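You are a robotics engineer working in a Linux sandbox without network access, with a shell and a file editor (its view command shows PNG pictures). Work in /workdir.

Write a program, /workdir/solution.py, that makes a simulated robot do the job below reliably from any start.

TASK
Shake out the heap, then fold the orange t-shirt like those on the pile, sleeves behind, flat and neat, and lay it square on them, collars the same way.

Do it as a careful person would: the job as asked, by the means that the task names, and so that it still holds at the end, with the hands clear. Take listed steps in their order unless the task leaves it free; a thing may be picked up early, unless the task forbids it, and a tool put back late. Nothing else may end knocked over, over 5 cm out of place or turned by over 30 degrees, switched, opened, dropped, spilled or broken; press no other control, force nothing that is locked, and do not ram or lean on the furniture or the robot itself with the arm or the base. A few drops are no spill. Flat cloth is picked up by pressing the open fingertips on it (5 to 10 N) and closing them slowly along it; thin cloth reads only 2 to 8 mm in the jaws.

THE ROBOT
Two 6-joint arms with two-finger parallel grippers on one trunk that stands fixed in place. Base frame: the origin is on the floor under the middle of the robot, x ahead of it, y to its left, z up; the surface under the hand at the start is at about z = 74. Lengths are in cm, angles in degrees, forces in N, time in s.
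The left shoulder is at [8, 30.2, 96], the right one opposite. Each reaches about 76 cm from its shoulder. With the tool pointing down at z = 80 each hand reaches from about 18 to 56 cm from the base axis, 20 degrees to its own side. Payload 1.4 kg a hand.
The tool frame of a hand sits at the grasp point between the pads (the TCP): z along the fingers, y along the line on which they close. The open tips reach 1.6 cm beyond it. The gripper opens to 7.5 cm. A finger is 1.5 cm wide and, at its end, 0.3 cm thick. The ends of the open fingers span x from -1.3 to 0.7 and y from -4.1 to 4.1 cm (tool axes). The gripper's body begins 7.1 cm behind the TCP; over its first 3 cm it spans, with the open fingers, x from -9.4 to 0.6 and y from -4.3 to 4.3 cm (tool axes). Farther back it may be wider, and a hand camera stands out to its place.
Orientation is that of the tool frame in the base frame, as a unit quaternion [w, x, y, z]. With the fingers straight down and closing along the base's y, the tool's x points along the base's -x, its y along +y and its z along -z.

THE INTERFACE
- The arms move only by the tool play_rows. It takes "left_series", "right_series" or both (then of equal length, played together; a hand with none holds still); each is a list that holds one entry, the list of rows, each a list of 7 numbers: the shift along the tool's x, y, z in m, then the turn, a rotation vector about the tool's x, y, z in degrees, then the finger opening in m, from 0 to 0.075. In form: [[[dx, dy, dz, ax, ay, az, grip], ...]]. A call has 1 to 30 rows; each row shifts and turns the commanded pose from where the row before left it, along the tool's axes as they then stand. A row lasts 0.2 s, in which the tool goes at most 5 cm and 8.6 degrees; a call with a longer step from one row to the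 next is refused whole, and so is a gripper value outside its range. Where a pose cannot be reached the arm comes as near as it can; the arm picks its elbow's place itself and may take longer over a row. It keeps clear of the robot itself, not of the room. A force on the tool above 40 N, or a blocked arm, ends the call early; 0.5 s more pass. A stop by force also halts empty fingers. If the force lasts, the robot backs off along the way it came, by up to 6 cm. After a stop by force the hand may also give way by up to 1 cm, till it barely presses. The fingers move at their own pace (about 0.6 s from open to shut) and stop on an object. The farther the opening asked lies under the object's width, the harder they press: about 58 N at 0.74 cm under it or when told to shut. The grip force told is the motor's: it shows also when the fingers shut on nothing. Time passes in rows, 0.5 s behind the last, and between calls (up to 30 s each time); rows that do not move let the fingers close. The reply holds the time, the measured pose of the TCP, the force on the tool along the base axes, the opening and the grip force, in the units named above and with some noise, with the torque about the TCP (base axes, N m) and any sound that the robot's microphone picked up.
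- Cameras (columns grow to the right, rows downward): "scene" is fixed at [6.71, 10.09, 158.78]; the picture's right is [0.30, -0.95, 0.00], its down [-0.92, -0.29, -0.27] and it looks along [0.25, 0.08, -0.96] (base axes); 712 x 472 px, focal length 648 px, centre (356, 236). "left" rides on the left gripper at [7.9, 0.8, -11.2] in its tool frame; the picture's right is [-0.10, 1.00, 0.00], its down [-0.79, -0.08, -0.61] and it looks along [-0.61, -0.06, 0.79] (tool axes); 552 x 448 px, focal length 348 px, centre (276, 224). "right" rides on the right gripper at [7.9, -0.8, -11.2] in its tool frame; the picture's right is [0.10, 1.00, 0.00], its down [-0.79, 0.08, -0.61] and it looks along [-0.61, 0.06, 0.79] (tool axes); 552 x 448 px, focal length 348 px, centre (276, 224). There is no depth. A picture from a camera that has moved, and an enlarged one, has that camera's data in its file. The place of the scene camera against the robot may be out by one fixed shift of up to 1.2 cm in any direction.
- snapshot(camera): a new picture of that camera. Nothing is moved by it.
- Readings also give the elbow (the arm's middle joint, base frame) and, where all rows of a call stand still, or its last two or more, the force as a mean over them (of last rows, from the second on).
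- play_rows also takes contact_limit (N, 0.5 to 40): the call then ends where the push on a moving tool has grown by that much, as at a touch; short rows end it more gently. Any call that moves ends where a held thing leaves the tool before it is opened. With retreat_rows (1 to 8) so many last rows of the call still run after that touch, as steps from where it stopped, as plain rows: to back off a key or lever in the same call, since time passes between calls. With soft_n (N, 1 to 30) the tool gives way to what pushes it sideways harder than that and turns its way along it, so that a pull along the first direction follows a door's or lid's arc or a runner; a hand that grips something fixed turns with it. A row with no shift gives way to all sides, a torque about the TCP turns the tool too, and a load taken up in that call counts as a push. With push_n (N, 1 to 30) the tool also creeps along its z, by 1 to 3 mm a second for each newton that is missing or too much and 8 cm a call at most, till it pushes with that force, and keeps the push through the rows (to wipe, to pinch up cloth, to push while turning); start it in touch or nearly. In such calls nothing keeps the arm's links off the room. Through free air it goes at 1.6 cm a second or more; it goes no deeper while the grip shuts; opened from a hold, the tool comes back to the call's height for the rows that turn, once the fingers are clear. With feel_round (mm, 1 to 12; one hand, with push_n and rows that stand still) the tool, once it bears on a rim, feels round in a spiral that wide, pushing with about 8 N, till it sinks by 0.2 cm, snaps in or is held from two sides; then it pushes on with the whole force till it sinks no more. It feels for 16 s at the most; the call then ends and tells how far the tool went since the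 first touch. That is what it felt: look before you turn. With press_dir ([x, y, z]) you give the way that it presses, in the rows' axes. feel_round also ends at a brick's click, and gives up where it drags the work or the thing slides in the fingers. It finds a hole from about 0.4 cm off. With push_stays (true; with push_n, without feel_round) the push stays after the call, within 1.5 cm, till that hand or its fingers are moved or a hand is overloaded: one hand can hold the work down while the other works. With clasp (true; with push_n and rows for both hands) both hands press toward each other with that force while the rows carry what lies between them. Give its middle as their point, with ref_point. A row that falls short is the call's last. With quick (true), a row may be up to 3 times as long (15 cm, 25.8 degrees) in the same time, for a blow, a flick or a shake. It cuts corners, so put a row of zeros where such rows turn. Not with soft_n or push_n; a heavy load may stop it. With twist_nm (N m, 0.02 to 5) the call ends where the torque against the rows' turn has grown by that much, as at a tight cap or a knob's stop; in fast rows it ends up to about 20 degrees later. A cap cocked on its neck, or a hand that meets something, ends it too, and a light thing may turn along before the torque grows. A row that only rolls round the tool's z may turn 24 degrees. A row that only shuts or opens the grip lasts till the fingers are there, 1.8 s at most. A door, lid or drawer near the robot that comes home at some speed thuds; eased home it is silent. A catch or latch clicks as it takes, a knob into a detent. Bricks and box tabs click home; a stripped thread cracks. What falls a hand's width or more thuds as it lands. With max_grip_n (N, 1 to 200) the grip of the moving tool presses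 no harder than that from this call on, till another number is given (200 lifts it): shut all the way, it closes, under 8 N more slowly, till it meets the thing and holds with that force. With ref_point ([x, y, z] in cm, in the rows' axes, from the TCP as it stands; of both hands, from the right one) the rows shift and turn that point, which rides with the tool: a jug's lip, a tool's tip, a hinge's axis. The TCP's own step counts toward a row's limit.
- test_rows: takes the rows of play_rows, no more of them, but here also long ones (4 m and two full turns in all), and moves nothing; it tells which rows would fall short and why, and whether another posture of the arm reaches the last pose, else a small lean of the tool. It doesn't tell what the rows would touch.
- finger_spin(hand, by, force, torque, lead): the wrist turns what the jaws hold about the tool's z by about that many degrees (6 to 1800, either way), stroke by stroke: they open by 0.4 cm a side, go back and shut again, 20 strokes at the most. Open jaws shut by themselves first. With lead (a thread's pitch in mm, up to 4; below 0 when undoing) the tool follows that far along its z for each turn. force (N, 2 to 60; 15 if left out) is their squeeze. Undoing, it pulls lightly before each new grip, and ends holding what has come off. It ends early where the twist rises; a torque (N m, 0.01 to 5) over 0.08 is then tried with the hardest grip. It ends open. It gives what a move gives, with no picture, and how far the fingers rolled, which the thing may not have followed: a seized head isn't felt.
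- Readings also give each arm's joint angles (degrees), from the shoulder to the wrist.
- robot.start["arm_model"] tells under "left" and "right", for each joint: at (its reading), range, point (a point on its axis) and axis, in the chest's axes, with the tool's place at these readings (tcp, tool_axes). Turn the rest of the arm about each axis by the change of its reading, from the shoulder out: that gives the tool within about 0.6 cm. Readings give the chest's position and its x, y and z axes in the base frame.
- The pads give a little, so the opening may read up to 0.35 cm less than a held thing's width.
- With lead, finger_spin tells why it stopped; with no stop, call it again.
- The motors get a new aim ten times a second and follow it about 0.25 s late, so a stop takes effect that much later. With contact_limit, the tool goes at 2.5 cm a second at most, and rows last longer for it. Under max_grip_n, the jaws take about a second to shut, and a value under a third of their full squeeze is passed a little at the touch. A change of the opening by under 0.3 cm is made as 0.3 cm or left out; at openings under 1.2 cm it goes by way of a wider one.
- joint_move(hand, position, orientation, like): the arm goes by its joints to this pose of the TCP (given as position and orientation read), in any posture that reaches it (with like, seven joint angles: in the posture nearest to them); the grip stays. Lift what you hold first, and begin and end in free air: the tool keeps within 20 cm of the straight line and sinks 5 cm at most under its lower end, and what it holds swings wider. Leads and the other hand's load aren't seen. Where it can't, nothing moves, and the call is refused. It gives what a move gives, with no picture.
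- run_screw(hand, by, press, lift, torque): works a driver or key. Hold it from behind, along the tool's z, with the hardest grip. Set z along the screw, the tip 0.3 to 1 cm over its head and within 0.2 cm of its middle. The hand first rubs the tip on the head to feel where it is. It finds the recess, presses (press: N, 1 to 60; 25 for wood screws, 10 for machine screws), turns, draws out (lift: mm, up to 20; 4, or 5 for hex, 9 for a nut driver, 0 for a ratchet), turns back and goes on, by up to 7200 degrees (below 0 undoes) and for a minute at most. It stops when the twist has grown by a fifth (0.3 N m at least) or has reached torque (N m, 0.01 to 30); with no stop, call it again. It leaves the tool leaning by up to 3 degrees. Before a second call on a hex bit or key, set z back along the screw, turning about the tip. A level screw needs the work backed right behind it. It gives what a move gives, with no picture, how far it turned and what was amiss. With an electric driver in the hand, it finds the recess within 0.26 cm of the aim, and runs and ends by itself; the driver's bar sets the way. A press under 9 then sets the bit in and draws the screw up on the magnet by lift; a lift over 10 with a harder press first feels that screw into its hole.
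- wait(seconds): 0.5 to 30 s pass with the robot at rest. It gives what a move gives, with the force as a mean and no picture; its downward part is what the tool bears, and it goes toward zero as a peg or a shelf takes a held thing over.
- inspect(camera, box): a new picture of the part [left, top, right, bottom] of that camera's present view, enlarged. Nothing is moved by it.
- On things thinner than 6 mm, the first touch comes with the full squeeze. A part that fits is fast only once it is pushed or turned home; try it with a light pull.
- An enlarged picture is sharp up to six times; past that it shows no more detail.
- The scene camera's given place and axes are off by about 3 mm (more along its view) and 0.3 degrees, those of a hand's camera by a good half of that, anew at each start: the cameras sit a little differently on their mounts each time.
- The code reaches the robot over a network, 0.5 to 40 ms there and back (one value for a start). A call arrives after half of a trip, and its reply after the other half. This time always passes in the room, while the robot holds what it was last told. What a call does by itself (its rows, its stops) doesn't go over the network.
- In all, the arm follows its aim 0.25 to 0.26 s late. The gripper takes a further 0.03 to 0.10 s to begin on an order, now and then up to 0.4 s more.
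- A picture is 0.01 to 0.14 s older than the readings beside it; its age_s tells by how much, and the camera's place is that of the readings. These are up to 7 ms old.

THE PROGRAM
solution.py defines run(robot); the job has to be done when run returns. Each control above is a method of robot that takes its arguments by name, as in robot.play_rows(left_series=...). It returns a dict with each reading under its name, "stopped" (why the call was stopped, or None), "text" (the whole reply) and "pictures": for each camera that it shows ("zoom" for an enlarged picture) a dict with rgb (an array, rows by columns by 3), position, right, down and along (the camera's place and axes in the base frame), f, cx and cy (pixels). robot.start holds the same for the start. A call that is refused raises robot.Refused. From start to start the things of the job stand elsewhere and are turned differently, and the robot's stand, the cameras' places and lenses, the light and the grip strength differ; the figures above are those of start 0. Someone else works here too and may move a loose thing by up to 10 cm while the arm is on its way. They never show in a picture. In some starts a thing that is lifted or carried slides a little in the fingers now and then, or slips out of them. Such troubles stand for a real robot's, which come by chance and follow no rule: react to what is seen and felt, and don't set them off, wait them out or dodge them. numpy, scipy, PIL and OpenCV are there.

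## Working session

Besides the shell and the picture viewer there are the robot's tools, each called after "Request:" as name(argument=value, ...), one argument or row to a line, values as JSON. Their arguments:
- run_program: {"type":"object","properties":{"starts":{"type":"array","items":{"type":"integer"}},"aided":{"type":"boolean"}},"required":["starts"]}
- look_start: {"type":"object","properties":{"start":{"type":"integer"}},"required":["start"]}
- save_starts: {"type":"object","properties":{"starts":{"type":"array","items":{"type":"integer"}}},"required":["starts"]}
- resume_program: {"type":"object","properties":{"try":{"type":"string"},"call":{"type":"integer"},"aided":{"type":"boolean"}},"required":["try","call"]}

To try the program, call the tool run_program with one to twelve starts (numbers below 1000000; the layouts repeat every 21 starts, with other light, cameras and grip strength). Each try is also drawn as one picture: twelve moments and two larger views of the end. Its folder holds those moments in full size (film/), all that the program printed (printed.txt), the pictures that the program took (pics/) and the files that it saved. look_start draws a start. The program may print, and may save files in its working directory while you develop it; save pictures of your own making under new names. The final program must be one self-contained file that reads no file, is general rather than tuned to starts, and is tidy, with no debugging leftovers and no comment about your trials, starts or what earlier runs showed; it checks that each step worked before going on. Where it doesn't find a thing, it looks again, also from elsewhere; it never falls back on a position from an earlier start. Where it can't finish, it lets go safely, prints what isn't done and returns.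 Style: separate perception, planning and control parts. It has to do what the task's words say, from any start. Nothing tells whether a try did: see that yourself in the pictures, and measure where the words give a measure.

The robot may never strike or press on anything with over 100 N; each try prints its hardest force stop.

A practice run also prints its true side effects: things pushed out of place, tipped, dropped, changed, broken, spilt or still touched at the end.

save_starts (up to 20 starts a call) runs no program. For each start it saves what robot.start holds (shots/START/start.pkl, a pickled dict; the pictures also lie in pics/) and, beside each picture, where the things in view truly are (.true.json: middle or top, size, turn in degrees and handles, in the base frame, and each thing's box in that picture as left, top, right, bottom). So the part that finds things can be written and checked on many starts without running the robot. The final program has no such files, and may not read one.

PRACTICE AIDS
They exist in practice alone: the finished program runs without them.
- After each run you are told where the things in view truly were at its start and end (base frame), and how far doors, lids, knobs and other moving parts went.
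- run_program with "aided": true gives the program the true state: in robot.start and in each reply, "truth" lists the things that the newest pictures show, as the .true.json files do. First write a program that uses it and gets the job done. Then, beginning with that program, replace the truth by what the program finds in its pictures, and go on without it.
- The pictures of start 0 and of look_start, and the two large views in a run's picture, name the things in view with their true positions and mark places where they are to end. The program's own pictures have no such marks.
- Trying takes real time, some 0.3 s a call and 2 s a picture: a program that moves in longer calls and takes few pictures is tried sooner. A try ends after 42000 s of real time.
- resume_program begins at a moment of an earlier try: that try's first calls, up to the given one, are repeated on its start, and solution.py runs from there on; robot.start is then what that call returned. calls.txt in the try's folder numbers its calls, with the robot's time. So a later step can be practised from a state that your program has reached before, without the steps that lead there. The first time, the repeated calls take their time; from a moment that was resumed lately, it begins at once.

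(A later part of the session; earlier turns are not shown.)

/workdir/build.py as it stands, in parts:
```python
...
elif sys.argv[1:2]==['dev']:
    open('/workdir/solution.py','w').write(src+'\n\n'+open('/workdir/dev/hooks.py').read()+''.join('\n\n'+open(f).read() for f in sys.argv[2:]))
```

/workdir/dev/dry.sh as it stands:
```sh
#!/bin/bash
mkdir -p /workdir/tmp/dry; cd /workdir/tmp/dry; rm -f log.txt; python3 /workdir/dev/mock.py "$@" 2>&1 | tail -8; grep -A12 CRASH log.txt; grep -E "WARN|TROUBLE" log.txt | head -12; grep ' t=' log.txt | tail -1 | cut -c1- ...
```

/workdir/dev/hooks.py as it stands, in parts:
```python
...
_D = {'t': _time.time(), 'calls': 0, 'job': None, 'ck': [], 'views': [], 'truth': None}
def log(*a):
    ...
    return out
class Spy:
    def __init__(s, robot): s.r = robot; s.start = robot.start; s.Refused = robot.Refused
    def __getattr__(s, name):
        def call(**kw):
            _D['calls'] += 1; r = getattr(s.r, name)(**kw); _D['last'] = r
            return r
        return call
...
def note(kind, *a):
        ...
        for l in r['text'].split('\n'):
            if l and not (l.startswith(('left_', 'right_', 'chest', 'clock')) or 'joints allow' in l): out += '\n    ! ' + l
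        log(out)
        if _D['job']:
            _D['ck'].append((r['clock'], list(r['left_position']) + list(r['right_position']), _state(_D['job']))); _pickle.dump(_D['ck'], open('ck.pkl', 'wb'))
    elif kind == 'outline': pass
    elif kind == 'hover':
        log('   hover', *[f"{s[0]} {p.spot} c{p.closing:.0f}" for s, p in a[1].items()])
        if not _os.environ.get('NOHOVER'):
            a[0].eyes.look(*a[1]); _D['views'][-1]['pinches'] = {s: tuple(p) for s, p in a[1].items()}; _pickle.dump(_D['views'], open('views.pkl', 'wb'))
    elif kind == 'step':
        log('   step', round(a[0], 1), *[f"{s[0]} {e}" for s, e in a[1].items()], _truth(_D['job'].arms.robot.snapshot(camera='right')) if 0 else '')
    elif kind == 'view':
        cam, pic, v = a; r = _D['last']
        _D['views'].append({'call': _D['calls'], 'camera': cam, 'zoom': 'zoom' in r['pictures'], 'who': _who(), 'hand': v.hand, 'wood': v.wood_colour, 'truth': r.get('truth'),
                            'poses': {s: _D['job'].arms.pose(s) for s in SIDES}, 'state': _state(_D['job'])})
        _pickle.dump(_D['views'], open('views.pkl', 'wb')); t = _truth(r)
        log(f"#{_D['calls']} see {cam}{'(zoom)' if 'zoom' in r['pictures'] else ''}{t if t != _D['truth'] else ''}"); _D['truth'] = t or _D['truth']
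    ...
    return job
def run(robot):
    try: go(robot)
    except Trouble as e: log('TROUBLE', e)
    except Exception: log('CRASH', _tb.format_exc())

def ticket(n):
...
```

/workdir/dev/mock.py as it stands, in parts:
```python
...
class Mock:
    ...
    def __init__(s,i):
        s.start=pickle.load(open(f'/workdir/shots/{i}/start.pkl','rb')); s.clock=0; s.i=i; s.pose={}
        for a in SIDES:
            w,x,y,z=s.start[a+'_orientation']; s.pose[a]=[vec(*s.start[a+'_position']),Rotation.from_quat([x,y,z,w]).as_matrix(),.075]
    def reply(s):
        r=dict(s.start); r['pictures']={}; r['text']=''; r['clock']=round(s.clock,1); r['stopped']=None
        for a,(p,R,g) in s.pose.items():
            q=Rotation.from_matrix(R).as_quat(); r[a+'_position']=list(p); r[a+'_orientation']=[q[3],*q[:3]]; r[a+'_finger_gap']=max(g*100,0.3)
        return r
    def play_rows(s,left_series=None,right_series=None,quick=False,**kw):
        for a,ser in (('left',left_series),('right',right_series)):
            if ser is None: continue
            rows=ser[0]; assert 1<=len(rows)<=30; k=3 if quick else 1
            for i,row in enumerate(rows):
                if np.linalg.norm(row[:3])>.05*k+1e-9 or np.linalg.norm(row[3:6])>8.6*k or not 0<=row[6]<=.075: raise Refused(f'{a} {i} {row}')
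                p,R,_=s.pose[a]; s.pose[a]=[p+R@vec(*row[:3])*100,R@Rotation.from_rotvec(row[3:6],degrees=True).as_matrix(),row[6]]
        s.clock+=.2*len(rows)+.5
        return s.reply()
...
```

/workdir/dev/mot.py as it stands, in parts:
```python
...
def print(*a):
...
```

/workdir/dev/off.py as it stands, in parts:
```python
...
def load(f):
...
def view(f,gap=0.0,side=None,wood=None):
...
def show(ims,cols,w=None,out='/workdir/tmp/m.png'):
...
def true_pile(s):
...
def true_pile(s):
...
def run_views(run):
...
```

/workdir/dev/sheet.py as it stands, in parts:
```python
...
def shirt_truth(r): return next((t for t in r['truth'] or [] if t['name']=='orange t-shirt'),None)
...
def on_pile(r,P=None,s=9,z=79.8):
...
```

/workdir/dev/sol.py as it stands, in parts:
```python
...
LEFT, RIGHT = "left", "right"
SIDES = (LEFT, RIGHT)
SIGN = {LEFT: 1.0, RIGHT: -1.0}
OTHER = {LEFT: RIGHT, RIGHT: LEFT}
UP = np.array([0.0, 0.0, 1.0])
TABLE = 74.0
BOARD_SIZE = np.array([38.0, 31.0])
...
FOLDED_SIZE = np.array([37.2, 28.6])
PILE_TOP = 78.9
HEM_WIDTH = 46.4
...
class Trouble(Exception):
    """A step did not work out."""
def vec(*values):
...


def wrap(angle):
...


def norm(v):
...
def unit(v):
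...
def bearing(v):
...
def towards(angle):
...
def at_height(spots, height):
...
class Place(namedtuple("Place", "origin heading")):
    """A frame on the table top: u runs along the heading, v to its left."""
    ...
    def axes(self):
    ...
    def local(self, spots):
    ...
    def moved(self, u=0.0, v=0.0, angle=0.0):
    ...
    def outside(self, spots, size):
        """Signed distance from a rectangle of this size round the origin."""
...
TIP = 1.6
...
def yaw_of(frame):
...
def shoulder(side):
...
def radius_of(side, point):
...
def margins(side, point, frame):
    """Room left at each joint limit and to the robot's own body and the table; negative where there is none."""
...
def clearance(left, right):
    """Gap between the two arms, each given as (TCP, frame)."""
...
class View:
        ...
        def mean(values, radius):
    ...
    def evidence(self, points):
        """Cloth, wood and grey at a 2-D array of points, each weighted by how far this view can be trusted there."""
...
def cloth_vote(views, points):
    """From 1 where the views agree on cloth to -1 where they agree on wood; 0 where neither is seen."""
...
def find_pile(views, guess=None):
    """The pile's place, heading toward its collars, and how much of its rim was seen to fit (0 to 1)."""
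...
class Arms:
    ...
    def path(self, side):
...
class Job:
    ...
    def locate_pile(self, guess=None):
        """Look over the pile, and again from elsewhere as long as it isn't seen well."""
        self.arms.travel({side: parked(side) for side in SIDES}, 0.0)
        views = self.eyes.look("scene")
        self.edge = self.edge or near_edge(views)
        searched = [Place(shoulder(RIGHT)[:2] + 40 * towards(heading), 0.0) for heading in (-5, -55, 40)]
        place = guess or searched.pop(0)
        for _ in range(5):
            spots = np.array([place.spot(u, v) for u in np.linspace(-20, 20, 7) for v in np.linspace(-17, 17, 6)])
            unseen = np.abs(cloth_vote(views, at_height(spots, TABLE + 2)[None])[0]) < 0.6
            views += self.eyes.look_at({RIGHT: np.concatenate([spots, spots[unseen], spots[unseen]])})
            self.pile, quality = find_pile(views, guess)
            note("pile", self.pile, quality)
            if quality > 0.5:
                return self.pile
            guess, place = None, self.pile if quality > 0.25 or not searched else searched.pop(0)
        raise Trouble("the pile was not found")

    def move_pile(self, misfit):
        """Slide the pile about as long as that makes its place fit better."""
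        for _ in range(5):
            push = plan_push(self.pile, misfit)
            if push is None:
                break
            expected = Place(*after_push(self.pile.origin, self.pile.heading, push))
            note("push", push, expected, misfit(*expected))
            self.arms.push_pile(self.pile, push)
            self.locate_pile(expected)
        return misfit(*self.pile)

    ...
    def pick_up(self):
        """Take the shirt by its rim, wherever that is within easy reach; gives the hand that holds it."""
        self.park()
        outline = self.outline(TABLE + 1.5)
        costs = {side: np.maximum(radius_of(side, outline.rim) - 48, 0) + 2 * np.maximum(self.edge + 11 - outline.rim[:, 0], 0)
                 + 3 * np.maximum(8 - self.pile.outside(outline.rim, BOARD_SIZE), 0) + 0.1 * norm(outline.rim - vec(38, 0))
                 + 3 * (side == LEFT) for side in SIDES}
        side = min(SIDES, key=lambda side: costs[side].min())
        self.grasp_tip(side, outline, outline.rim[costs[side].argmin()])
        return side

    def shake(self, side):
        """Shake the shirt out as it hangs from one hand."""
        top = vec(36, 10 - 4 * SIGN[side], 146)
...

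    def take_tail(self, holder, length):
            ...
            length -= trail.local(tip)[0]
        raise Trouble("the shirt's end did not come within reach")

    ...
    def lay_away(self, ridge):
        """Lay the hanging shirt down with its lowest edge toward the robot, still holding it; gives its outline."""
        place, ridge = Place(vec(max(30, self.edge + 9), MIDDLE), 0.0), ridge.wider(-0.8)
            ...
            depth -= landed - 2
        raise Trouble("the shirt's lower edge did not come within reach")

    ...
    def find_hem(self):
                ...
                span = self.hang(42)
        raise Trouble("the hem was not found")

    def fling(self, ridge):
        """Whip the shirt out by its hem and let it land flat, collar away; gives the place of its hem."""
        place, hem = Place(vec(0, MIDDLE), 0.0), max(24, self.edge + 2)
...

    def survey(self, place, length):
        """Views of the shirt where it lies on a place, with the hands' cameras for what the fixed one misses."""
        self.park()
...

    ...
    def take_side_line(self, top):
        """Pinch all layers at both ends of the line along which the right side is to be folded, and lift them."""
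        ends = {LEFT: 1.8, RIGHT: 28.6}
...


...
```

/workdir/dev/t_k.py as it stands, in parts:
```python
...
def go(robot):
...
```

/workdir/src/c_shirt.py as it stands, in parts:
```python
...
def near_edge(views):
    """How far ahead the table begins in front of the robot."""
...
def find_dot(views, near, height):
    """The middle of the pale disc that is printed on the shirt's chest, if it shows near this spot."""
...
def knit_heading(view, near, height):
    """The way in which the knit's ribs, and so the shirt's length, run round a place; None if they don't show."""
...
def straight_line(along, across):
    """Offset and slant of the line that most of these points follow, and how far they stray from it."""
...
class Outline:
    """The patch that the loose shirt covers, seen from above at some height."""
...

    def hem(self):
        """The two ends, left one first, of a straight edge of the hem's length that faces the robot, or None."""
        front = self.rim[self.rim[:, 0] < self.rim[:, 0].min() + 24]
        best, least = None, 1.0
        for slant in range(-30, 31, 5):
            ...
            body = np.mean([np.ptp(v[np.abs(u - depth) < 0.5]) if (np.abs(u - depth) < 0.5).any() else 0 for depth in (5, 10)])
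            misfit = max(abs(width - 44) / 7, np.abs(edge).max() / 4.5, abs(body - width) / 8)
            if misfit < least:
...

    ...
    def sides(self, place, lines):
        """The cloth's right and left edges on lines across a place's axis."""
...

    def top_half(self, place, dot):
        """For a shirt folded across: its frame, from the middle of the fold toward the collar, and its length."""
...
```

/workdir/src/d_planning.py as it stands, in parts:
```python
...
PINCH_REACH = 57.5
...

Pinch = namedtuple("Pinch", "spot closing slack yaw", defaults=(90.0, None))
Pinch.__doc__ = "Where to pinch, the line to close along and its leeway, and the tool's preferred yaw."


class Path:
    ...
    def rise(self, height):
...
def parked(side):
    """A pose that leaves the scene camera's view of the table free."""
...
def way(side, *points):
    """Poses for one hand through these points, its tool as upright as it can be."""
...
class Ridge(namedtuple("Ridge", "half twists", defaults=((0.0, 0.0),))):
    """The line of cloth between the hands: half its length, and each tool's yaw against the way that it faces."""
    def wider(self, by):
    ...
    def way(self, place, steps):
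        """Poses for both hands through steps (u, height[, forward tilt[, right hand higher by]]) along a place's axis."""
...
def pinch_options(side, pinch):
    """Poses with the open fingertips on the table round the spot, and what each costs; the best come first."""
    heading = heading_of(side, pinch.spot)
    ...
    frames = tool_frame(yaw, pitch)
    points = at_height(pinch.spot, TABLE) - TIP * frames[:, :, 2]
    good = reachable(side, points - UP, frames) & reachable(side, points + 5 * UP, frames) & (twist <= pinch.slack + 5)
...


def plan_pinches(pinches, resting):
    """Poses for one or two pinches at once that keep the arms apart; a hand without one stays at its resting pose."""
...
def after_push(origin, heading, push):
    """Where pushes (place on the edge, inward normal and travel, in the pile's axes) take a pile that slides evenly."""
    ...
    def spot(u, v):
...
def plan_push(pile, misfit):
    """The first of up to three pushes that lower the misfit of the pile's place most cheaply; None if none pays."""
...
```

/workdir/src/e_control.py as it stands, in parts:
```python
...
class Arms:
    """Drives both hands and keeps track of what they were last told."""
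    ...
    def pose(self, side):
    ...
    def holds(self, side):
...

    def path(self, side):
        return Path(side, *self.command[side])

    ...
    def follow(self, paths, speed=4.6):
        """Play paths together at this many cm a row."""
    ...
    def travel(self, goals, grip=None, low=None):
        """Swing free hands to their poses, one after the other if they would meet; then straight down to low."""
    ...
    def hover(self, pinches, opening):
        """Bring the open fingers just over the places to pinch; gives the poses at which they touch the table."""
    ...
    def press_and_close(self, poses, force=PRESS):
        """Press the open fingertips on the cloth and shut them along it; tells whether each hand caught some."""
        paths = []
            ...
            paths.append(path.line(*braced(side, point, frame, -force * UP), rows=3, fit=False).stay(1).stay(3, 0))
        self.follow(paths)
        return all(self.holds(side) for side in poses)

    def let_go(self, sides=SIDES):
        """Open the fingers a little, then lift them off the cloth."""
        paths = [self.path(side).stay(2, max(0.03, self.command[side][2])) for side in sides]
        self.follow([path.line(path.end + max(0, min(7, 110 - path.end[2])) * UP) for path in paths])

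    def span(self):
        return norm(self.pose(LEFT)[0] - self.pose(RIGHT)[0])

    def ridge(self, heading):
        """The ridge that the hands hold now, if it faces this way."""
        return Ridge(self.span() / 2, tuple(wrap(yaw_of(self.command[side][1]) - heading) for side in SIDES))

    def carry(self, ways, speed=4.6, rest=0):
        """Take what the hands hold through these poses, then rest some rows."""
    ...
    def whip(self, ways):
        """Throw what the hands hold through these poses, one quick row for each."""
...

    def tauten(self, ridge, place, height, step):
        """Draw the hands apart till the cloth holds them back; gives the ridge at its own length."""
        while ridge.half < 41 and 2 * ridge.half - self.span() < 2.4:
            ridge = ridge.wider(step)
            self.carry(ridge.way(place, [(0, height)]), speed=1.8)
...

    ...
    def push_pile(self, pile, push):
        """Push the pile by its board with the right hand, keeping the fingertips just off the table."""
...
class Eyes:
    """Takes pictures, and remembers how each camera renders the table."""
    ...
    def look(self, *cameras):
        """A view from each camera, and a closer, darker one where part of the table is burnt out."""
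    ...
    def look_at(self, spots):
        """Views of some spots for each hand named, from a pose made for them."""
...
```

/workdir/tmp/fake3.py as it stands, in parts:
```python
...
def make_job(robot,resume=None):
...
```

```bash
cd /workdir && ls runs/040_start48 runs/040_start48/film runs/040_start48/pics | head -70; python3 - <<'E'
import sys; sys.path.insert(0,'/workdir/dev')
from sheet import *
R=run_views('040_start48')
for r in R: print(r['call'],r['camera'],r['who'])
t=shirt_truth(R[-1]); print(t)
E
```

```text
runs/040_start48:
calls.txt
ck.pkl
film
film.png
log.txt
pics
printed.txt
solution.py
views.pkl

runs/040_start48/film:
00_107s.png
01_107s.png
02_120s.png
03_128s.png
04_139s.png
05_147s.png
06_171s.png
07_179s.png
08_188s.png
09_194s.png
10_212s.png
11_217s.png

runs/040_start48/pics:
090_scene.json
090_scene.png
091_scene.json
091_scene.png
093_left.json
093_left.png
094_right.json
094_right.png
109_scene.json
109_scene.png
112_scene.json
112_scene.png
126_scene.json
126_scene.png
128_right.json
128_right.png
130_scene.json
130_scene.png
132_left.json
132_left.png
133_right.json
133_right.png
147_scene.json
147_scene.png
149_scene.json
149_scene.png
151_scene.json
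151_scene.png
153_scene.json
153_scene.png
156_scene.json
156_scene.png
158_scene.json
158_scene.png
160_right.json
160_right.png
173_scene.json
173_scene.png
175_right.json
175_right.png
177_scene.json
177_scene.png
1 scene look
3 left look<note<grasp
4 right look<note<grasp
16 scene look<tr
19 scene look<survey
31 scene look<locate_pile<move_pile
33 right look<look_at<locate_pile
35 scene look<survey
37 left look<note<grasp
38 right look<note<grasp
50 scene look<tr
52 scene look<tr
54 scene look<tr
56 scene look<tr
59 scene look<tr
61 scene look<locate_pile
63 right look<look_at<locate_pile
75 scene look<locate_pile<move_pile
77 right look<look_at<locate_pile
79 scene look<tr
{'name': 'orange t-shirt', 'centre': [49.6, -35.3, 80.5], 'corners': [[63.9, -52.0, 79.5], [69.7, -26.6, 81.5], [35.5, -23.4, 81.5], [31.3, -44.0, 81.1]], 'top_z': 83.8, 'own_corners': [[58.6, -41.0, 79.1], [58.6, -39.7, 80.5], [58.3, -34.6, 80.3], [58.4, -21.8, 79.0]], 'lies_open': 0.29, 'neck': [68.7, -36.9, 79.1]}
```

```bash
cd /workdir && rm -f tmp/m.png && python3 - <<'E'
import sys; sys.path.insert(0,'/workdir/dev')
from sheet import *
R=run_views('040_start48')
ims=[load(R[k]['file'])['rgb'] for k in (16,18)]+[on_pile(R[k],s=10) for k in (14,19)]
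show(ims,4)
E
```

```text
(no output)
```

View /workdir/tmp/m.png

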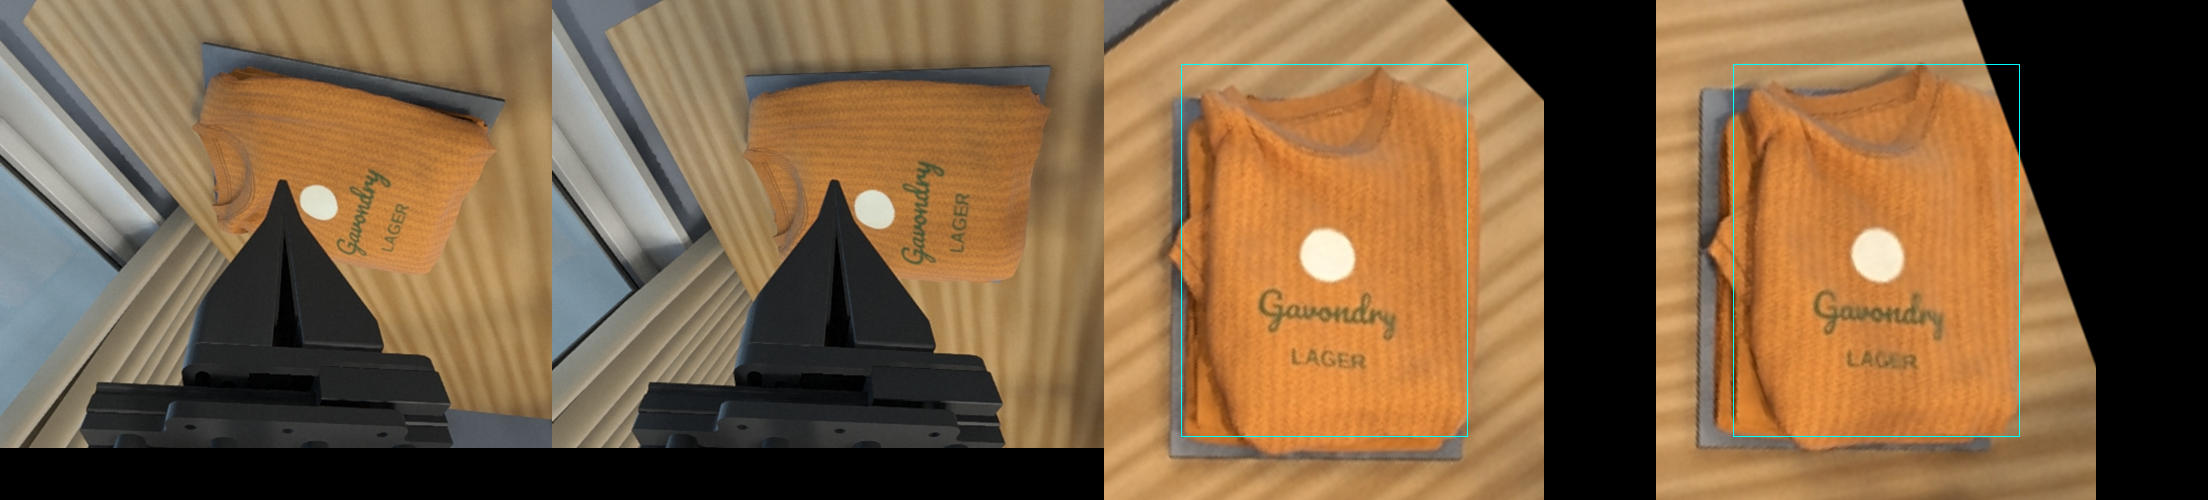

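```bash
cd /workdir && cp -r src tmp/src_ctx5 && python3 - <<'E'
import re
p='src/d_planning.py'; s=open(p).read()
s=s.replace('''Pinch = namedtuple("Pinch", "spot closing slack yaw", defaults=(90.0, None))
Pinch.__doc__ = "Where to pinch, the line to close along and its leeway, and the tool's preferred yaw."
''','''Pinch = namedtuple("Pinch", "spot deeper closing slack yaw height", defaults=(90.0, None, TABLE))
Pinch.__doc__ = "Where to pinch, the shift for a second try, the line to close along and its leeway, and the tool's preferred yaw."
''')
s=s.replace("points = at_height(pinch.spot, TABLE) - TIP * frames[:, :, 2]","points = at_height(pinch.spot, pinch.height) - TIP * frames[:, :, 2]")
s=s.replace("Poses with the open fingertips on the table round the spot","Poses with the open fingertips pressed down round the spot")
open(p,'w').write(s)
p='src/e_control.py'; s=open(p).read()
s=s.replace('''    def path(self, side):
''','''    def holders(self):
        return [side for side in SIDES if self.holds(side)]

    def path(self, side):
''')
s=s.replace('''shut them along it; tells whether each hand caught some."""''','''shut them along it."""''')
s=s.replace('''        self.follow(paths)
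        return all(self.holds(side) for side in poses)
''','''        self.follow(paths)

    def pinch(self, pinches):
        """Pinch the cloth with one hand or both; a hand that catches nothing tries once more, deeper inside."""
        for _ in range(2):
            poses = self.hover(pinches, 0.045)
            note("hover", self, pinches)
            self.press_and_close(poses)
            pinches = {side: pinch._replace(spot=pinch.spot + pinch.deeper) for side, pinch in pinches.items() if not self.holds(side)}
            if not pinches:
                return
            self.let_go(pinches)
        raise Trouble("the fingers caught no cloth")
''')
s=s.replace('''        return norm(self.pose(LEFT)[0] - self.pose(RIGHT)[0])
''','''        """How far apart the hands' fingertips are."""
        left, right = (self.pose(side)[0] + TIP * self.command[side][1][:, 2] for side in SIDES)
        return norm(left - right)
''')
s=s.replace('''    def tauten(self, ridge, place, height, step):''','''    def tauten(self, ridge, place, height):''').replace("ridge = ridge.wider(step)","ridge = ridge.wider(3.6)")
open(p,'w').write(s)
p='src/c_shirt.py'; s=open(p).read()
s=s.replace('''    def hem(self):''','''    def front_width(self):
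        """How wide the cloth is within a hand's length of its nearest point."""
        return np.ptp(self.spots[self.spots[:, 0] < self.spots[:, 0].min() + 12, 1])

    def hem(self):''')
s=s.replace("best, least = None, 1.0","best, least = None, 0.75")
s=s.replace("misfit = max(abs(width - 44) / 7, np.abs(edge).max() / 4.5, abs(body - width) / 8)","misfit = max(abs(width - 44) / 7, np.abs(edge).max() / 4.5, abs(body - width) / 8, abs(place.heading) / 25)")
s=s[:s.index("    def top_half")]+'''    def top_half(self, place):
        """For a shirt folded across: its frame, from the middle of the fold toward the collar, and its length and width."""
        lines = np.linspace(-18, 18, 19)
        offset, slant, stray = straight_line(lines, self.ends(place, lines)[0])
        place = place.moved(offset, 0, -slant)
        right, left = np.median(self.sides(place, np.arange(2.0, 6)), 1)
        place = place.moved(0, (left + right) / 2)
        far = self.ends(place, lines)[1]
        note("top", place, stray, left - right, np.round(far, 1))
        return place, far[4:-4].max(), left - right
'''
open(p,'w').write(s)
E
cat > src/f_task.py <<'E'
# ------------------------------------------------------------------ the job

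MIDDLE = 16.0  # the y along which the shirt is spread out
BENCH = Place(vec(37, 33), -38.0)  # where it lies between its two folds
HEM_TO_DOT, DOT_TO_FOLD = 45.5, 15.2
# Ways of the hands, as (distance along the lay, height[, forward tilt]).
WHIP = [(45.5, 143.5), (34.5, 144.5), (30.5, 149.5), (42.5, 146.5), (53.5, 137.5), (66.5, 135.5), (61.5, 145), (62.5, 143),
        (62.5, 128.5), (57, 117), (48.5, 106), (40, 96)]
CROSS_LAY = [(32, 108), (26, 103.5), (2, 81, 15), (-1, 77.3, 25)]
SIDE_LAY = [(7, 120), (9.5, 117.7), (17, 109.5), (13, 106), (-11.3, 86, 20), (-14.3, 82.2, 30)]


class Job:
    def __init__(self, robot):
        self.arms = Arms(robot)
        self.eyes = Eyes(robot, self.arms)
        self.pile = self.home = self.edge = self.newest = None
        self.on_pile = False

    # ---- looking

    def park(self, sides=SIDES):
        self.arms.travel({side: parked(side) for side in sides}, 0.045)

    def outline(self, height=TABLE + 0.6):
        return Outline(self.eyes.look("scene"), self.pile, height)

    def survey(self, place, length):
        """Views of the shirt where it lies on a place, with the hands' cameras for what the fixed one misses."""
        self.park()
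        views = self.eyes.look("scene")
        spots = np.array([place.spot(u, v) for u in np.linspace(-2, length, 9) for v in np.linspace(-26, 26, 9)])
        for side in SIDES:
            unseen = sum(view.evidence(at_height(spots, TABLE)[None]).sum(0)[0] for view in views) < 0.15
            if unseen.sum() > 2:
                views += self.eyes.look_at({side: spots[unseen]})
        return views

    # ---- the pile

    def locate_pile(self, guess=None):
        """Look over the pile, and again from elsewhere as long as it isn't seen well; gives the views."""
        self.arms.travel({side: parked(side) for side in SIDES}, 0.0)
        views = self.eyes.look("scene")
        self.edge = self.edge or near_edge(views)
        searched = [Place(shoulder(RIGHT)[:2] + 40 * towards(heading), 0.0) for heading in (-5, -55, 40)]
        place = guess or searched.pop(0)
        for _ in range(5):
            spots = np.array([place.spot(u, v) for u in np.linspace(-20, 20, 7) for v in np.linspace(-17, 17, 6)])
            unseen = np.abs(cloth_vote(views, at_height(spots, TABLE + 2)[None])[0]) < 0.6
            views += self.eyes.look_at({RIGHT: np.concatenate([spots, spots[unseen], spots[unseen]])})
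            pile, quality = find_pile(views, guess)
            note("pile", pile, quality)
            if quality > 0.5:
                self.pile = pile
                return views
            guess, place = None, pile if quality > 0.25 or not searched else searched.pop(0)
        raise Trouble("the pile was not found")

    def move_pile(self, misfit):
        """Slide the pile about as long as that makes its place fit better."""
        for _ in range(5):
            push = plan_push(self.pile, misfit)
            if push is None:
                break
            expected = Place(*after_push(self.pile.origin, self.pile.heading, push))
            note("push", push, expected, misfit(*expected))
            try:
                self.arms.push_pile(self.pile, push)
            except Trouble as trouble:
                note("TROUBLE push", trouble)
                self.arms.follow([self.arms.path(RIGHT).rise(TABLE + 14)])
                expected = None
            self.locate_pile(expected)

    def restore_pile(self):
        """Slide the pile back to where it stood."""
        home = self.home
        if home is not None:
            self.locate_pile(self.pile)
            self.move_pile(lambda origin, heading: (norm(origin - home.origin) / 1.5) ** 2 + (wrap(heading - home.heading) / 3.5) ** 2)
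            self.home = None if norm(self.pile.origin - home.origin) < 3 else home

    # ---- shaking out

    def take_tip(self, side, outline, tip):
        """Pinch the cloth just inside a point of its rim."""
        inward = outline.inward(tip)
        self.arms.pinch({side: Pinch(tip + 2.2 * inward, 1.8 * inward, bearing(inward))})

    def pick_up(self):
        """Take the shirt by its rim, wherever that is within easy reach; gives the hand that holds it."""
        self.park()
        if self.on_pile:
            self.on_pile = False
            self.arms.pinch({RIGHT: Pinch(self.pile.spot(-11), 4 * self.pile.axes[0], self.pile.heading + 90, height=PILE_TOP)})
            self.arms.carry(way(RIGHT, self.arms.command[RIGHT][0] + 35 * UP))
            return RIGHT
        try:
            outline = self.outline(TABLE + 1.5)
        except Trouble:
            outline = Outline(self.survey(Place(vec(24, MIDDLE), 0.0), 50), self.pile, TABLE + 1.5)
        costs = {side: np.maximum(radius_of(side, outline.rim) - 48, 0) + 2 * np.maximum(self.edge + 11 - outline.rim[:, 0], 0)
                 + 3 * np.maximum(8 - self.pile.outside(outline.rim, BOARD_SIZE), 0) + 0.1 * norm(outline.rim - vec(38, 0))
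                 + 3 * (side == LEFT) for side in SIDES}
        side = min(SIDES, key=lambda side: costs[side].min())
        self.take_tip(side, outline, outline.rim[costs[side].argmin()])
        return side

    def leave_to(self, keeper):
        """Leave the shirt to one hand, and take the other away."""
        other = OTHER[keeper]
        if self.arms.holds(other):
            self.arms.carry({**way(keeper, vec(36, 10 + 8 * SIGN[keeper], 112)), **way(other, vec(38, 10 + 22 * SIGN[other], 104))}, speed=6)
        self.arms.let_go([other])
        self.park([other])

    def shake(self, side):
        """Shake the shirt out as it hangs from one hand."""
        top = vec(36, 10 - 4 * SIGN[side], 146)
        self.arms.carry(way(side, self.arms.command[side][0] + 15 * UP, top), speed=8)
        self.arms.whip(way(side, top - 9 * UP, top, top - 9 * UP, top, top))

    def take_tail(self, holder, length):
        """Shake the shirt, trail it over the table and take its lowest point with the other hand."""
        taker, trail = OTHER[holder], Place(vec(max(34, self.edge + 13), 8), 78 * SIGN[holder])
        self.shake(holder)
        for _ in range(3):
            reach = min(40, length - 18)
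            self.arms.carry(way(holder, at_height(trail.spot(-12), min(146, TABLE + length + 12)),
                                at_height(trail.spot(reach), TABLE + max(15, length - reach - 6))), speed=6)
            outline = self.outline()
            tip = outline.tip(-trail.axes[0])
            note("tail", tip)
            if radius_of(taker, tip) < PINCH_REACH - 2 and self.pile.outside(tip, BOARD_SIZE) > 6:
                return self.take_tip(taker, outline, tip)
            length = np.clip(length - trail.local(tip)[0], 35, 90)
        raise Trouble("the shirt's end did not come within reach")

    def hang(self):
        """Lift the shirt between the hands and stretch it; gives its ridge."""
        place, ridge = Place(vec(31, MIDDLE), 0.0), Ridge(np.clip(self.arms.span() - 3, 32, 58) / 2)
        self.arms.carry(ridge.way(place, [(4, 112), (0, 138)]), speed=6)
        return self.arms.tauten(ridge, place, 138)

    def lay_away(self, ridge):
        """Lay the hanging shirt down with its lowest edge toward the robot, still holding it; gives its outline."""
        place, ridge = Place(vec(max(30, self.edge + 9), MIDDLE), 0.0), ridge.wider(-0.8)
        far, depth = 69 - place.origin[0], np.interp(2 * ridge.half, (45, 60, 70, 75), (66, 58, 51, 46))
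        for allowed in (14, 22):
            self.arms.carry(ridge.way(place, [(-2, min(146, TABLE + depth + 9))]), rest=3)
            self.arms.carry(ridge.way(place, [(1, TABLE + depth), (far - 3, TABLE + max(10, depth - 0.9 * (far - 4))), (far, 84)]))
            try:
                outline = self.outline()
                landed = place.local(outline.tip(vec(-1, 0)))[0]
            except Trouble:
                landed = 28
            note("landed", landed)
            if -5.5 < landed < allowed:
                return outline
            depth = np.clip(depth - landed + 2, 24, 66)
        raise Trouble("the shirt's lower edge did not come within reach")

    def take_hem(self, corners):
        """Pinch these two ends of the hem, the first with the left hand."""
        place = Place(np.mean(corners, 0), bearing(corners[0] - corners[1]) - 90)
        self.arms.pinch({side: Pinch(corner + vec(2.0, -1.5 * SIGN[side]) @ place.axes, vec(1.4, -1.4 * SIGN[side]) @ place.axes,
                                     place.heading + 90, 40, place.heading) for side, corner in zip(SIDES, corners)})

    def take_lowest(self, ridge):
        """Move on to the corner that hangs lowest, or to both ends of the hem if that does."""
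        outline = self.lay_away(ridge)
        tip = outline.tip(vec(-1, 0))
        side = LEFT if tip[1] > MIDDLE or radius_of(RIGHT, tip) > PINCH_REACH - 2 else RIGHT
        note("front", outline.front_width())
        if ridge.half < 36 and outline.front_width() > 30:
            side = LEFT
            self.arms.let_go([LEFT])
            self.park([LEFT])
            outline = self.outline()
            corners, tip = outline.hem(), outline.tip(vec(-1, 0))
            if corners:
                self.newest = None
                self.arms.let_go([RIGHT])
                return self.take_hem(corners)
        else:
            self.arms.let_go([side])
        self.take_tip(side, outline, tip)
        if side == self.newest and ridge.half > 32:
            self.leave_to(side)
        self.newest = None if side == self.newest else side

    def find_hem(self):
        """Shake the shirt out and go from corner to corner till it hangs by both ends of its hem; gives that ridge."""
        failures = 0
        for _ in range(14):
            holders = self.arms.holders()
            try:
                if not holders:
                    first = self.pick_up()
                    self.take_tail(first, 60)
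                    self.leave_to(OTHER[first])
                elif len(holders) == 1:
                    self.newest = None
                    self.take_tail(holders[0], 76)
                else:
                    ridge = self.hang()
                    if HEM_WIDTH - 10 < 2 * ridge.half < HEM_WIDTH + 2:
                        return ridge
                    self.take_lowest(ridge)
                failures = 0
            except Trouble as trouble:
                note("TROUBLE hem", trouble)
                failures, holders = failures + 1, self.arms.holders()
                self.leave_to(holders[0]) if holders and failures < 2 else self.put_down()
        raise Trouble("the hem was not found")

    def fling(self, ridge):
        """Whip the shirt out by its hem and let it land flat, collar away; gives the place of its hem."""
        place, hem = Place(vec(0, MIDDLE), 0.0), max(24, self.edge + 2)
        self.arms.carry(ridge.wider(0.6).way(place, [(57.5, 147)]), rest=3)
        self.arms.whip(ridge.wider(0.6).way(place, WHIP))
        self.arms.carry(ridge.way(place, [(hem + 3, 80), (hem, 77.3)]), speed=3.5)
        self.arms.let_go()
        return place.moved(hem - 1.5)

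    def turn_round(self):
        """Swap the ends of the hem between the hands, so that the shirt's other face will come up."""
        ridge, place = Ridge(11.5), Place(vec(max(38, self.edge + 15), 1), -90.0)
        for half, back, angle, height in ((18, 18, 90, 135), (14, 20, 45, 128), (12, 18, 30, 100)):
            self.arms.carry(Ridge(half).way(place.moved(-back, 0, angle), [(0, height)]), speed=6)
        self.arms.carry(ridge.way(place, [(-4, 83), (0, 77.5)]), speed=3.5)
        self.arms.let_go()
        self.park()
        outline = self.outline()
        pinches = {}
        for side, sign in SIGN.items():
            tip = outline.tip(unit(vec(1, -0.5 * sign)) @ place.axes, place.spot(0, -sign * ridge.half))
            inward = outline.inward(tip)
            pinches[side] = Pinch(tip + 2.2 * inward, 1.8 * inward, bearing(inward))
        self.arms.pinch(pinches)

    def spread(self):
        """Get the shirt to lie flat and face up; gives the line along which to fold it across, and its width."""
        rumpled = 0
        for _ in range(6):
            ridge = self.find_hem()
            place = self.fling(ridge)
            views = self.survey(place, 50)
            outline = Outline(views, self.pile)
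            body, width = outline.body(place)
            dot = find_dot(views, body.spot(HEM_TO_DOT), TABLE + 0.4)
            note("spread", body, width, None if dot is None else body.local(dot))
            if width and dot is not None:
                return body.moved(self.fold_distance(views[0], body)), width
            rumpled = 0 if width else rumpled + 1
            self.take_hem([outline.tip(unit(vec(-1, SIGN[side])), place.spot(0, ridge.half * SIGN[side])) for side in SIDES])
            if rumpled % 3 == 2:
                self.leave_to(LEFT)
            elif dot is None:
                self.turn_round()
        raise Trouble("the shirt would not lie flat")

    # ---- folding

    def fold_distance(self, view, body):
        """How far from the hem the fold has to run: judged by the print, where the fixed camera shows that."""
        dot = find_dot([view], body.spot(HEM_TO_DOT), TABLE + 0.4)
        return (HEM_TO_DOT if dot is None else body.local(dot)[0]) - DOT_TO_FOLD

    def fold_across(self, line, width):
        """Lift the shirt by its side seams on this line, and lay it on the bench with its lower half underneath."""
        self.arms.pinch({side: Pinch(line.spot(0, (width / 2 - 2.2) * sign), -1.3 * sign * line.axes[1], line.heading, 25, line.heading + 80)
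                         for side, sign in SIGN.items()})
        ridge = self.arms.ridge(line.heading)
        note("ridge", ridge)
        self.arms.carry(ridge.wider(-1).way(line, [(0, 84), (2, 104)]))
        self.arms.carry(ridge.wider(-1).way(BENCH, [(26, 116)]))
        self.arms.carry(ridge.wider(2.8).way(BENCH, [(33, 112)]), speed=2.5, rest=2)
        self.arms.carry(ridge.wider(2.8).way(BENCH, CROSS_LAY), speed=3.5)
        self.arms.let_go()

    def locate_top(self):
        """The frame of the shirt's top half on the bench, from the middle of the fold toward the collar, if it lies well."""
        views = self.survey(BENCH, 30)
        fold, length, width = Outline(views, self.pile).top_half(BENCH)
        dot = find_dot(views[:1], fold.spot(DOT_TO_FOLD), TABLE + 0.8)
        dot = find_dot(views, fold.spot(DOT_TO_FOLD), TABLE + 0.8) if dot is None else dot
        heading = knit_heading(views[0], fold.moved(DOT_TO_FOLD), TABLE + 0.8) or fold.heading
        note("half", fold, length, width, heading, None if dot is None else fold.local(dot))
        if (dot is None or norm(fold.local(dot) - vec(DOT_TO_FOLD + 0.8, 0)) > 2.8 or abs(heading - fold.heading) > 6
                or abs(length - FOLDED_SIZE[0]) > 3.5 or abs(width - HEM_WIDTH) > 3.5):
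            raise Trouble("the fold across is not neat")
        return Place(dot, heading).moved(-fold.local(dot)[0])

    def take_side_line(self, top):
        """Pinch all layers at both ends of the line along which the right side is to be folded, and lift them."""
        ends, side_line = {LEFT: 1.8, RIGHT: 28.6}, -FOLDED_SIZE[1] / 2
        self.arms.pinch({side: Pinch(top.spot(ends[side], side_line), sign * top.axes[0], top.heading + 90, 20, top.heading)
                         for side, sign in SIGN.items()})
        line = top.moved(np.mean([*ends.values()]), side_line, 90)
        ridge = self.arms.ridge(line.heading)
        note("ridge", ridge)
        self.arms.carry(ridge.wider(-0.5).way(line, [(0, 84), (4, 100), (6, 122)]), speed=3.5)
        return ridge

    def lay_on_pile(self, ridge):
        """Lay the hanging shirt on the pile, first to the left and then back, so that both sides end up behind it."""
        place = self.pile.moved(-3.1, 0, 90)
        self.arms.carry(ridge.way(place, [(6, 124)]), speed=3.5)
        self.on_pile = True
        self.arms.carry(ridge.wider(3.5).way(place, [(-8, 124)]), speed=2.5, rest=3)
        self.arms.carry(ridge.wider(3.5).way(place, SIDE_LAY), speed=2.5)
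        self.arms.let_go()

    def check_packet(self):
        views = self.locate_pile(self.pile)

    def put_down(self):
        """Lay whatever the hands hold in the middle of the table, and let it go."""
        holders, place = self.arms.holders(), Place(vec(44, MIDDLE), 0.0)
        try:
            if len(holders) == 1:
                self.leave_to(holders[0])
            if holders:
                self.on_pile = False
                ways = Ridge(13).way(place, [(0, 132), (0, 86)])
                self.arms.carry({side: ways[side] for side in holders})
        finally:
            self.arms.let_go()
            self.park()

    def fold(self):
        """One go at the whole job."""
        self.locate_pile(self.pile)
        self.fold_across(*self.spread())
        self.locate_top()
        self.locate_pile(self.pile)
        self.home = self.home or self.pile
        self.move_pile(lay_strain)
        self.lay_on_pile(self.take_side_line(self.locate_top()))
        self.restore_pile()
        self.check_packet()
        self.park()


def run(robot):
    job = Job(robot)
    for _ in range(3):
        try:
            return job.fold()
        except Trouble as trouble:
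            print("Not done:", trouble)
            for step in (job.put_down, job.restore_pile, job.park):
                try:
                    step()
                except Trouble as trouble:
                    print("Not tidied up:", trouble)
E
python3 - <<'E'
p='/workdir/dev/hooks.py'; s=open(p).read()
s=s.replace("a[0].eyes.look(*a[1])","_D['job'].eyes.look(*a[1])").replace("if not _os.environ.get('NOHOVER'):","if _D.get('hover'):")
s=s.replace("def run(robot):\n","_run = run\ndef run(robot):\n")
open(p,'w').write(s)
E
python3 build.py; python3 - <<'E'
import sys; sys.path.insert(0,'/workdir/dev')
from off import *
# turn-round feasibility
for edge in (15,25):
  ridge, place = Ridge(11.5), Place(vec(max(38, edge + 15), 1), -90.0)
  W=[Ridge(half).way(place.moved(-back,0,angle),[(0,h)]) for half, back, angle, h in ((18, 18, 90, 135), (14, 20, 45, 128), (12, 18, 30, 100))]+[ridge.way(place,[(-4,83)]),ridge.way(place,[(0,77.5)])]
  for w in W:
    l,r=w[LEFT][0],w[RIGHT][0]
    print(edge,l[0],r[0],round(clearance(l,r),1),[round(margins(s,*w[s][0]).min(),1) for s in SIDES],[round(np.degrees(np.arccos(-w[s][0][1][2,2]))) for s in SIDES],[round(yaw_of(w[s][0][1])) for s in SIDES])
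  P={s:Pinch(place.spot(-2,-sg*ridge.half),0,90.) for s,sg in SIGN.items()}
  c=plan_pinches(P,None); print(c[LEFT][0],c[RIGHT][0],clearance(c[LEFT],c[RIGHT]),[round(yaw_of(c[s][1])) for s in SIDES])
E
```

```text
15 [ 36.5  37.  133.8] [ 36.6   0.3 133.7] 25.5 [np.float64(5.5), np.float64(3.0)] [75, 81] [0, 24]
15 [ 46.6  31.6 127. ] [ 27.7   9.8 127.3] 19.0 [np.float64(2.2), np.float64(4.1)] [66, 57] [-30, -56]
15 [ 48.1  25.  100. ] [ 27.6  12.7 100. ] 4.8 [np.float64(2.7), np.float64(6.7)] [9, 13] [-59, -41]
15 [49.5  5.3 83. ] [26.9  4.5 82.8] 5.1 [np.float64(4.4), np.float64(3.4)] [10, 25] [-90, -66]
15 [49.3  1.1 77.5] [26.7  0.6 77.4] 4.8 [np.float64(5.8), np.float64(2.1)] [9, 17] [-89, -69]
[26.7  3.  75.6] [48.9  2.9 75.5] 4.161118771963094 [-168, 12]
25 [ 38.5  37.  133.8] [ 38.4   0.8 133.5] 24.4 [np.float64(4.6), np.float64(2.1)] [75, 85] [0, 8]
25 [ 48.5  31.4 127. ] [ 29.7   9.8 127.3] 17.8 [np.float64(4.8), np.float64(1.9)] [67, 57] [-23, -56]
25 [ 50.1  25.1 100. ] [29.9 12.5 99.9] 4.9 [np.float64(4.6), np.float64(3.0)] [13, 20] [-59, -60]
25 [51.5  5.4 82.9] [28.9  4.7 82.9] 5.3 [np.float64(2.5), np.float64(2.2)] [15, 19] [-90, -67]
25 [51.3  1.3 77.5] [28.7  0.7 77.5] 4.8 [np.float64(5.0), np.float64(2.7)] [13, 13] [-89, -69]
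[28.5  3.  75.6] [50.7  3.  75.4] 4.664125119973541 [-165, 1]
```

```bash
cd /workdir && python3 - <<'E'
p='/workdir/dev/mock.py'; s=open(p).read()
s=s.replace("r[a+'_finger_gap']=max(g*100,0.3)","r[a+'_finger_gap']=max(g*100,0.3*s.held.get(a,0))")
s=s.replace("s.i=i; s.pose={}","s.i=i; s.pose={}; s.held={}")
s=s.replace("p,R,_=s.pose[a]; s.pose[a]","p,R,g=s.pose[a]; s.held[a]=row[6]==0 and (s.held.get(a,0) or (g>0 and p[2]<82)); s.pose[a]")
open(p,'w').write(s)
E
cat > tmp/fake4.py <<'E'
_S={'pile':Place(*true_pile(START)),'spans':[76,58,72,66,44,44,44],'dots':[None,1],'hem':[None,1]}
find_pile=lambda views,guess=None:(guess or _S['pile'],1.0)
def _taut(self,ridge,place,h):
    r=Ridge(_S['spans'].pop(0)/2); self.carry(r.way(place,[(0,h)])); return r
Arms.tauten=_taut
class Outline:
    def __init__(s,views,pile,height=0):
        a=np.radians(np.arange(0,360,10)); s.rim=vec(42,12)+12*np.stack([np.cos(a),np.sin(a)],1)
    def tip(s,d,near=None): return near if near is not None else vec(33,22 if len(_S['spans'])%2 else 8) if d[0]<-.9 else vec(34,0)+10*d*vec(0,1)*(d[1]>0)
    def inward(s,spot): return unit(vec(50,16)-spot) if abs(spot[1]-1)>.1 else vec(0,1)
    def front_width(s): return 40
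    def hem(s): return (vec(31,39),vec(32,-6)) if _S['hem'].pop(0) else None
    def body(s,place): return place,46.4
    def top_half(s,place): return place.moved(-2.5),36.5,47
def find_dot(views,near,h):
    if _S['dots'] and _S['dots'].pop(0) is None: return None
    return near
knit_heading=lambda v,near,h: near.heading
E
cat > dev/t_all.py <<'E'
def go(robot):
    job = make_job(robot)
    job.fold()
E
python3 build.py dev dev/t_all.py; for s in 1 3 7 9 19; do echo == $s; bash dev/dry.sh $s /workdir/tmp/fake4.py; done
```

```text
== 1
#174 [travel<park<fold] 0s t=268.0 | l [ 18.2  53.  100. ] e
== 3
#172 [travel<park<fold] 0s t=295.8 | l [ 18.2  53.  100. ] e
== 7
#189 [travel<park<fold] 0s t=320.7 | l [ 18.2  53.  100. ] e
== 9
#144 [travel<park<fold] 0s t=264.8 | l [ 18.2  53.  100. ] e
== 19
#228 [travel<park<fold] 0s t=335.9 | l [ 18.2  53.  100. ] e
```

```bash
cd /workdir && grep -E "push|pile" tmp/dry/log.txt | grep -v '^#' | cut -c1-100; bash dev/dry.sh 3 /workdir/tmp/fake4.py; grep ' t=' tmp/dry/log.txt | awk '{print $2,$4}' | sed 's/\[//; s/\]//; s/t=//' | awk '{split($1,a,"<"); k=a[2]"<"a[3]; if(k!=p){printf "%s %.0f; ", k,$2; p=k}}'
```

```text
   pile (46.1,-31.6,24.0) 1.0
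   pile (46.1,-31.6,24.0) 1.0
   push [16.  15.5  0.  -1.  11. ] (47.9,-37.8,7.7) 268.34
   push cost 5.98
   pile (47.9,-37.8,7.7) 1.0
   push [-16.  -15.5   0.    1.   29. ] (51.8,-21.7,-35.4) 0.42
   push cost 6.37
   pile (51.8,-21.7,-35.4) 1.0
   pile (51.8,-21.7,-35.4) 1.0
   push [-16.   15.5   0.   -1.   33. ] (48.3,-40.1,13.6) 42.96
   push cost 10.46
   pile (48.3,-40.1,13.6) 1.0
   push [  0.  -15.5   0.    1.   13. ] (45.2,-27.5,13.6) 16.81
   push cost 8.57
   pile (45.2,-27.5,13.6) 1.0
   push [-16.   15.5   0.   -1.    7. ] (46.5,-31.3,24.0) 0.12
   push cost 6.63
   pile (46.5,-31.3,24.0) 1.0
   pile (46.5,-31.3,24.0) 1.0
#172 [travel<park<fold] 0s t=295.8 | l [ 18.2  53.  100. ] e
locate_pile<fold 2; look_at<locate_pile 4; park<pick_up 6; hover<pinch 9; pinch<take_tip 11; shake<take_tail 15; take_tail<find_hem 20; hover<pinch 22; pinch<take_tip 25; leave_to<find_hem 26; park<leave_to 30; shake<take_tail 31; take_tail<find_hem 36; hover<pinch 40; pinch<take_tip 42; hang<find_hem 46; _taut<hang 47; lay_away<take_lowest 49; take_lowest<find_hem 54; hover<pinch 56; pinch<take_tip 59; hang<find_hem 62; _taut<hang 63; lay_away<take_lowest 65; take_lowest<find_hem 70; park<take_lowest 72; hover<pinch 75; pinch<take_tip 77; hang<find_hem 80; _taut<hang 81; lay_away<take_lowest 83; take_lowest<find_hem 88; hover<pinch 90; pinch<take_tip 93; hang<find_hem 96; _taut<hang 97; lay_away<take_lowest 99; take_lowest<find_hem 104; park<take_lowest 106; take_lowest<find_hem 108; hover<pinch 110; pinch<take_hem 112; hang<find_hem 115; _taut<hang 116; fling<spread 118; park<survey 127; hover<pinch 130; pinch<take_hem 132; turn_round<spread 134; park<turn_round 145; hover<pinch 150; pinch<turn_round 152; hang<find_hem 156; _taut<hang 157; fling<spread 160; park<survey 168; hover<pinch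 171; pinch<fold_across 174; fold_across<fold 176; park<survey 187; locate_pile<fold 188; look_at<locate_pile 190; _feel_table<push_pile 194; push_pile<move_pile 196; move_pile<fold 197; locate_pile<move_pile 207; look_at<locate_pile 209; _feel_table<push_pile 211; push_pile<move_pile 213; move_pile<fold 214; locate_pile<move_pile 222; look_at<locate_pile 224; park<survey 227; hover<pinch 230; pinch<take_side_line 233; take_side_line<fold 236; lay_on_pile<fold 239; locate_pile<restore_pile 252; look_at<locate_pile 254; _feel_table<push_pile 257; push_pile<move_pile 259; move_pile<restore_pile 260; locate_pile<move_pile 273; look_at<locate_pile 275; _feel_table<push_pile 277; push_pile<move_pile 279; move_pile<restore_pile 280; locate_pile<move_pile 286; look_at<locate_pile 288; locate_pile<check_packet 291; look_at<locate_pile 293; park<fold 296; 
```

```bash
cd /workdir && python3 - <<'E'
p='/workdir/src/f_task.py'; s=open(p).read()
s=s.replace("                expected = None\n","                expected = self.pile\n")
open(p,'w').write(s)
p='/workdir/dev/hooks.py'; s=open(p).read()
s=s.replace("            _D['calls'] += 1; r =","            if _D.get('last', {}).get('clock', 0) > _D.get('limit', 1e9): raise TimeUp()\n            _D['calls'] += 1; r =")
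s=s.replace("class Spy:","class TimeUp(BaseException): pass\nclass Spy:")
s=s.replace("    except Trouble as e: log('TROUBLE', e)\n","    except Trouble as e: log('TROUBLE', e)\n    except TimeUp: log('TIME UP')\n")
s+='''
def tr(job, place, cams=('scene',), tag=''):
    job.eyes.look(*cams); T = _D['last'].get('truth') or []; t = [x for x in T if x['name'] == 'orange t-shirt']
    P = [x for x in T if x['name'].startswith('folded') and x['centre'][2] > 77]
    if place is None: place = Place(vec(*P[0]['centre'][:2]), P[0]['yaw'] + 90) if P else job.pile
    for t in t: log('   LOCAL', tag, 'own', [np.round(place.local(vec(*c)), 1).tolist() for c in t['own_corners'] + [t['neck']]], 'box', [np.round(place.local(vec(*c)), 1).tolist() for c in t['corners']], t['lies_open'], t['top_z'])
'''
open(p,'w').write(s)
E
cat > dev/t_all.py <<'E'
def _lay(self, ridge):
    A = self.arms; place = self.pile.moved(-3.1, 0, 90); self.on_pile = True; end = [(-11.3, 86, 20), (-14.3, 82.2, 30)]
    A.carry(ridge.way(place, [(6, 124)]), speed=3.5); r = ridge.wider(3.5)
    V = [([(-8, 124)], SIDE_LAY),
         ([(-3, 128)], [(-2.5, 126.5), (18, 107.5), (14, 104)] + end),
         ([(0, 128)], [(1, 126), (19, 109), (15, 104.5)] + end)]
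    for k, (hang, lay) in enumerate(V):
        if k: A.carry(ridge.wider(2).way(place, [(-11.3, 86, 20), (3, 104), (2, 122)]), speed=4)
        A.carry(r.way(place, hang), speed=2.5, rest=3); tr(self, self.pile, tag=f'hang{k}')
        A.carry(r.way(place, lay), speed=2.5); tr(self, self.pile, tag=f'laid{k}')
    A.let_go(); self.park(); tr(self, None, tag='free')
Job.lay_on_pile = _lay
_fa = Job.fold_across
def _fold_across(self, *a):
    _D['hover'] = True; _D['limit'] += 170; _fa(self, *a)
Job.fold_across = _fold_across
def go(robot):
    job = make_job(robot); _D['limit'] = 270
    job.fold(); tr(job, None, tag='end')
E
python3 build.py dev dev/t_all.py; for s in 3 9 19; do echo == $s; bash dev/dry.sh $s /workdir/tmp/fake4.py; done
```

```text
== 3
#191 [travel<park<fold] 0s t=319.4 | l [ 18.2  53.  100. ] e
== 9
#163 [travel<park<fold] 0s t=297.6 | l [ 18.2  53.  100. ] e
== 19
#254 [travel<park<fold] 0s t=360.7 | l [ 18.2  53.  100. ] e
```

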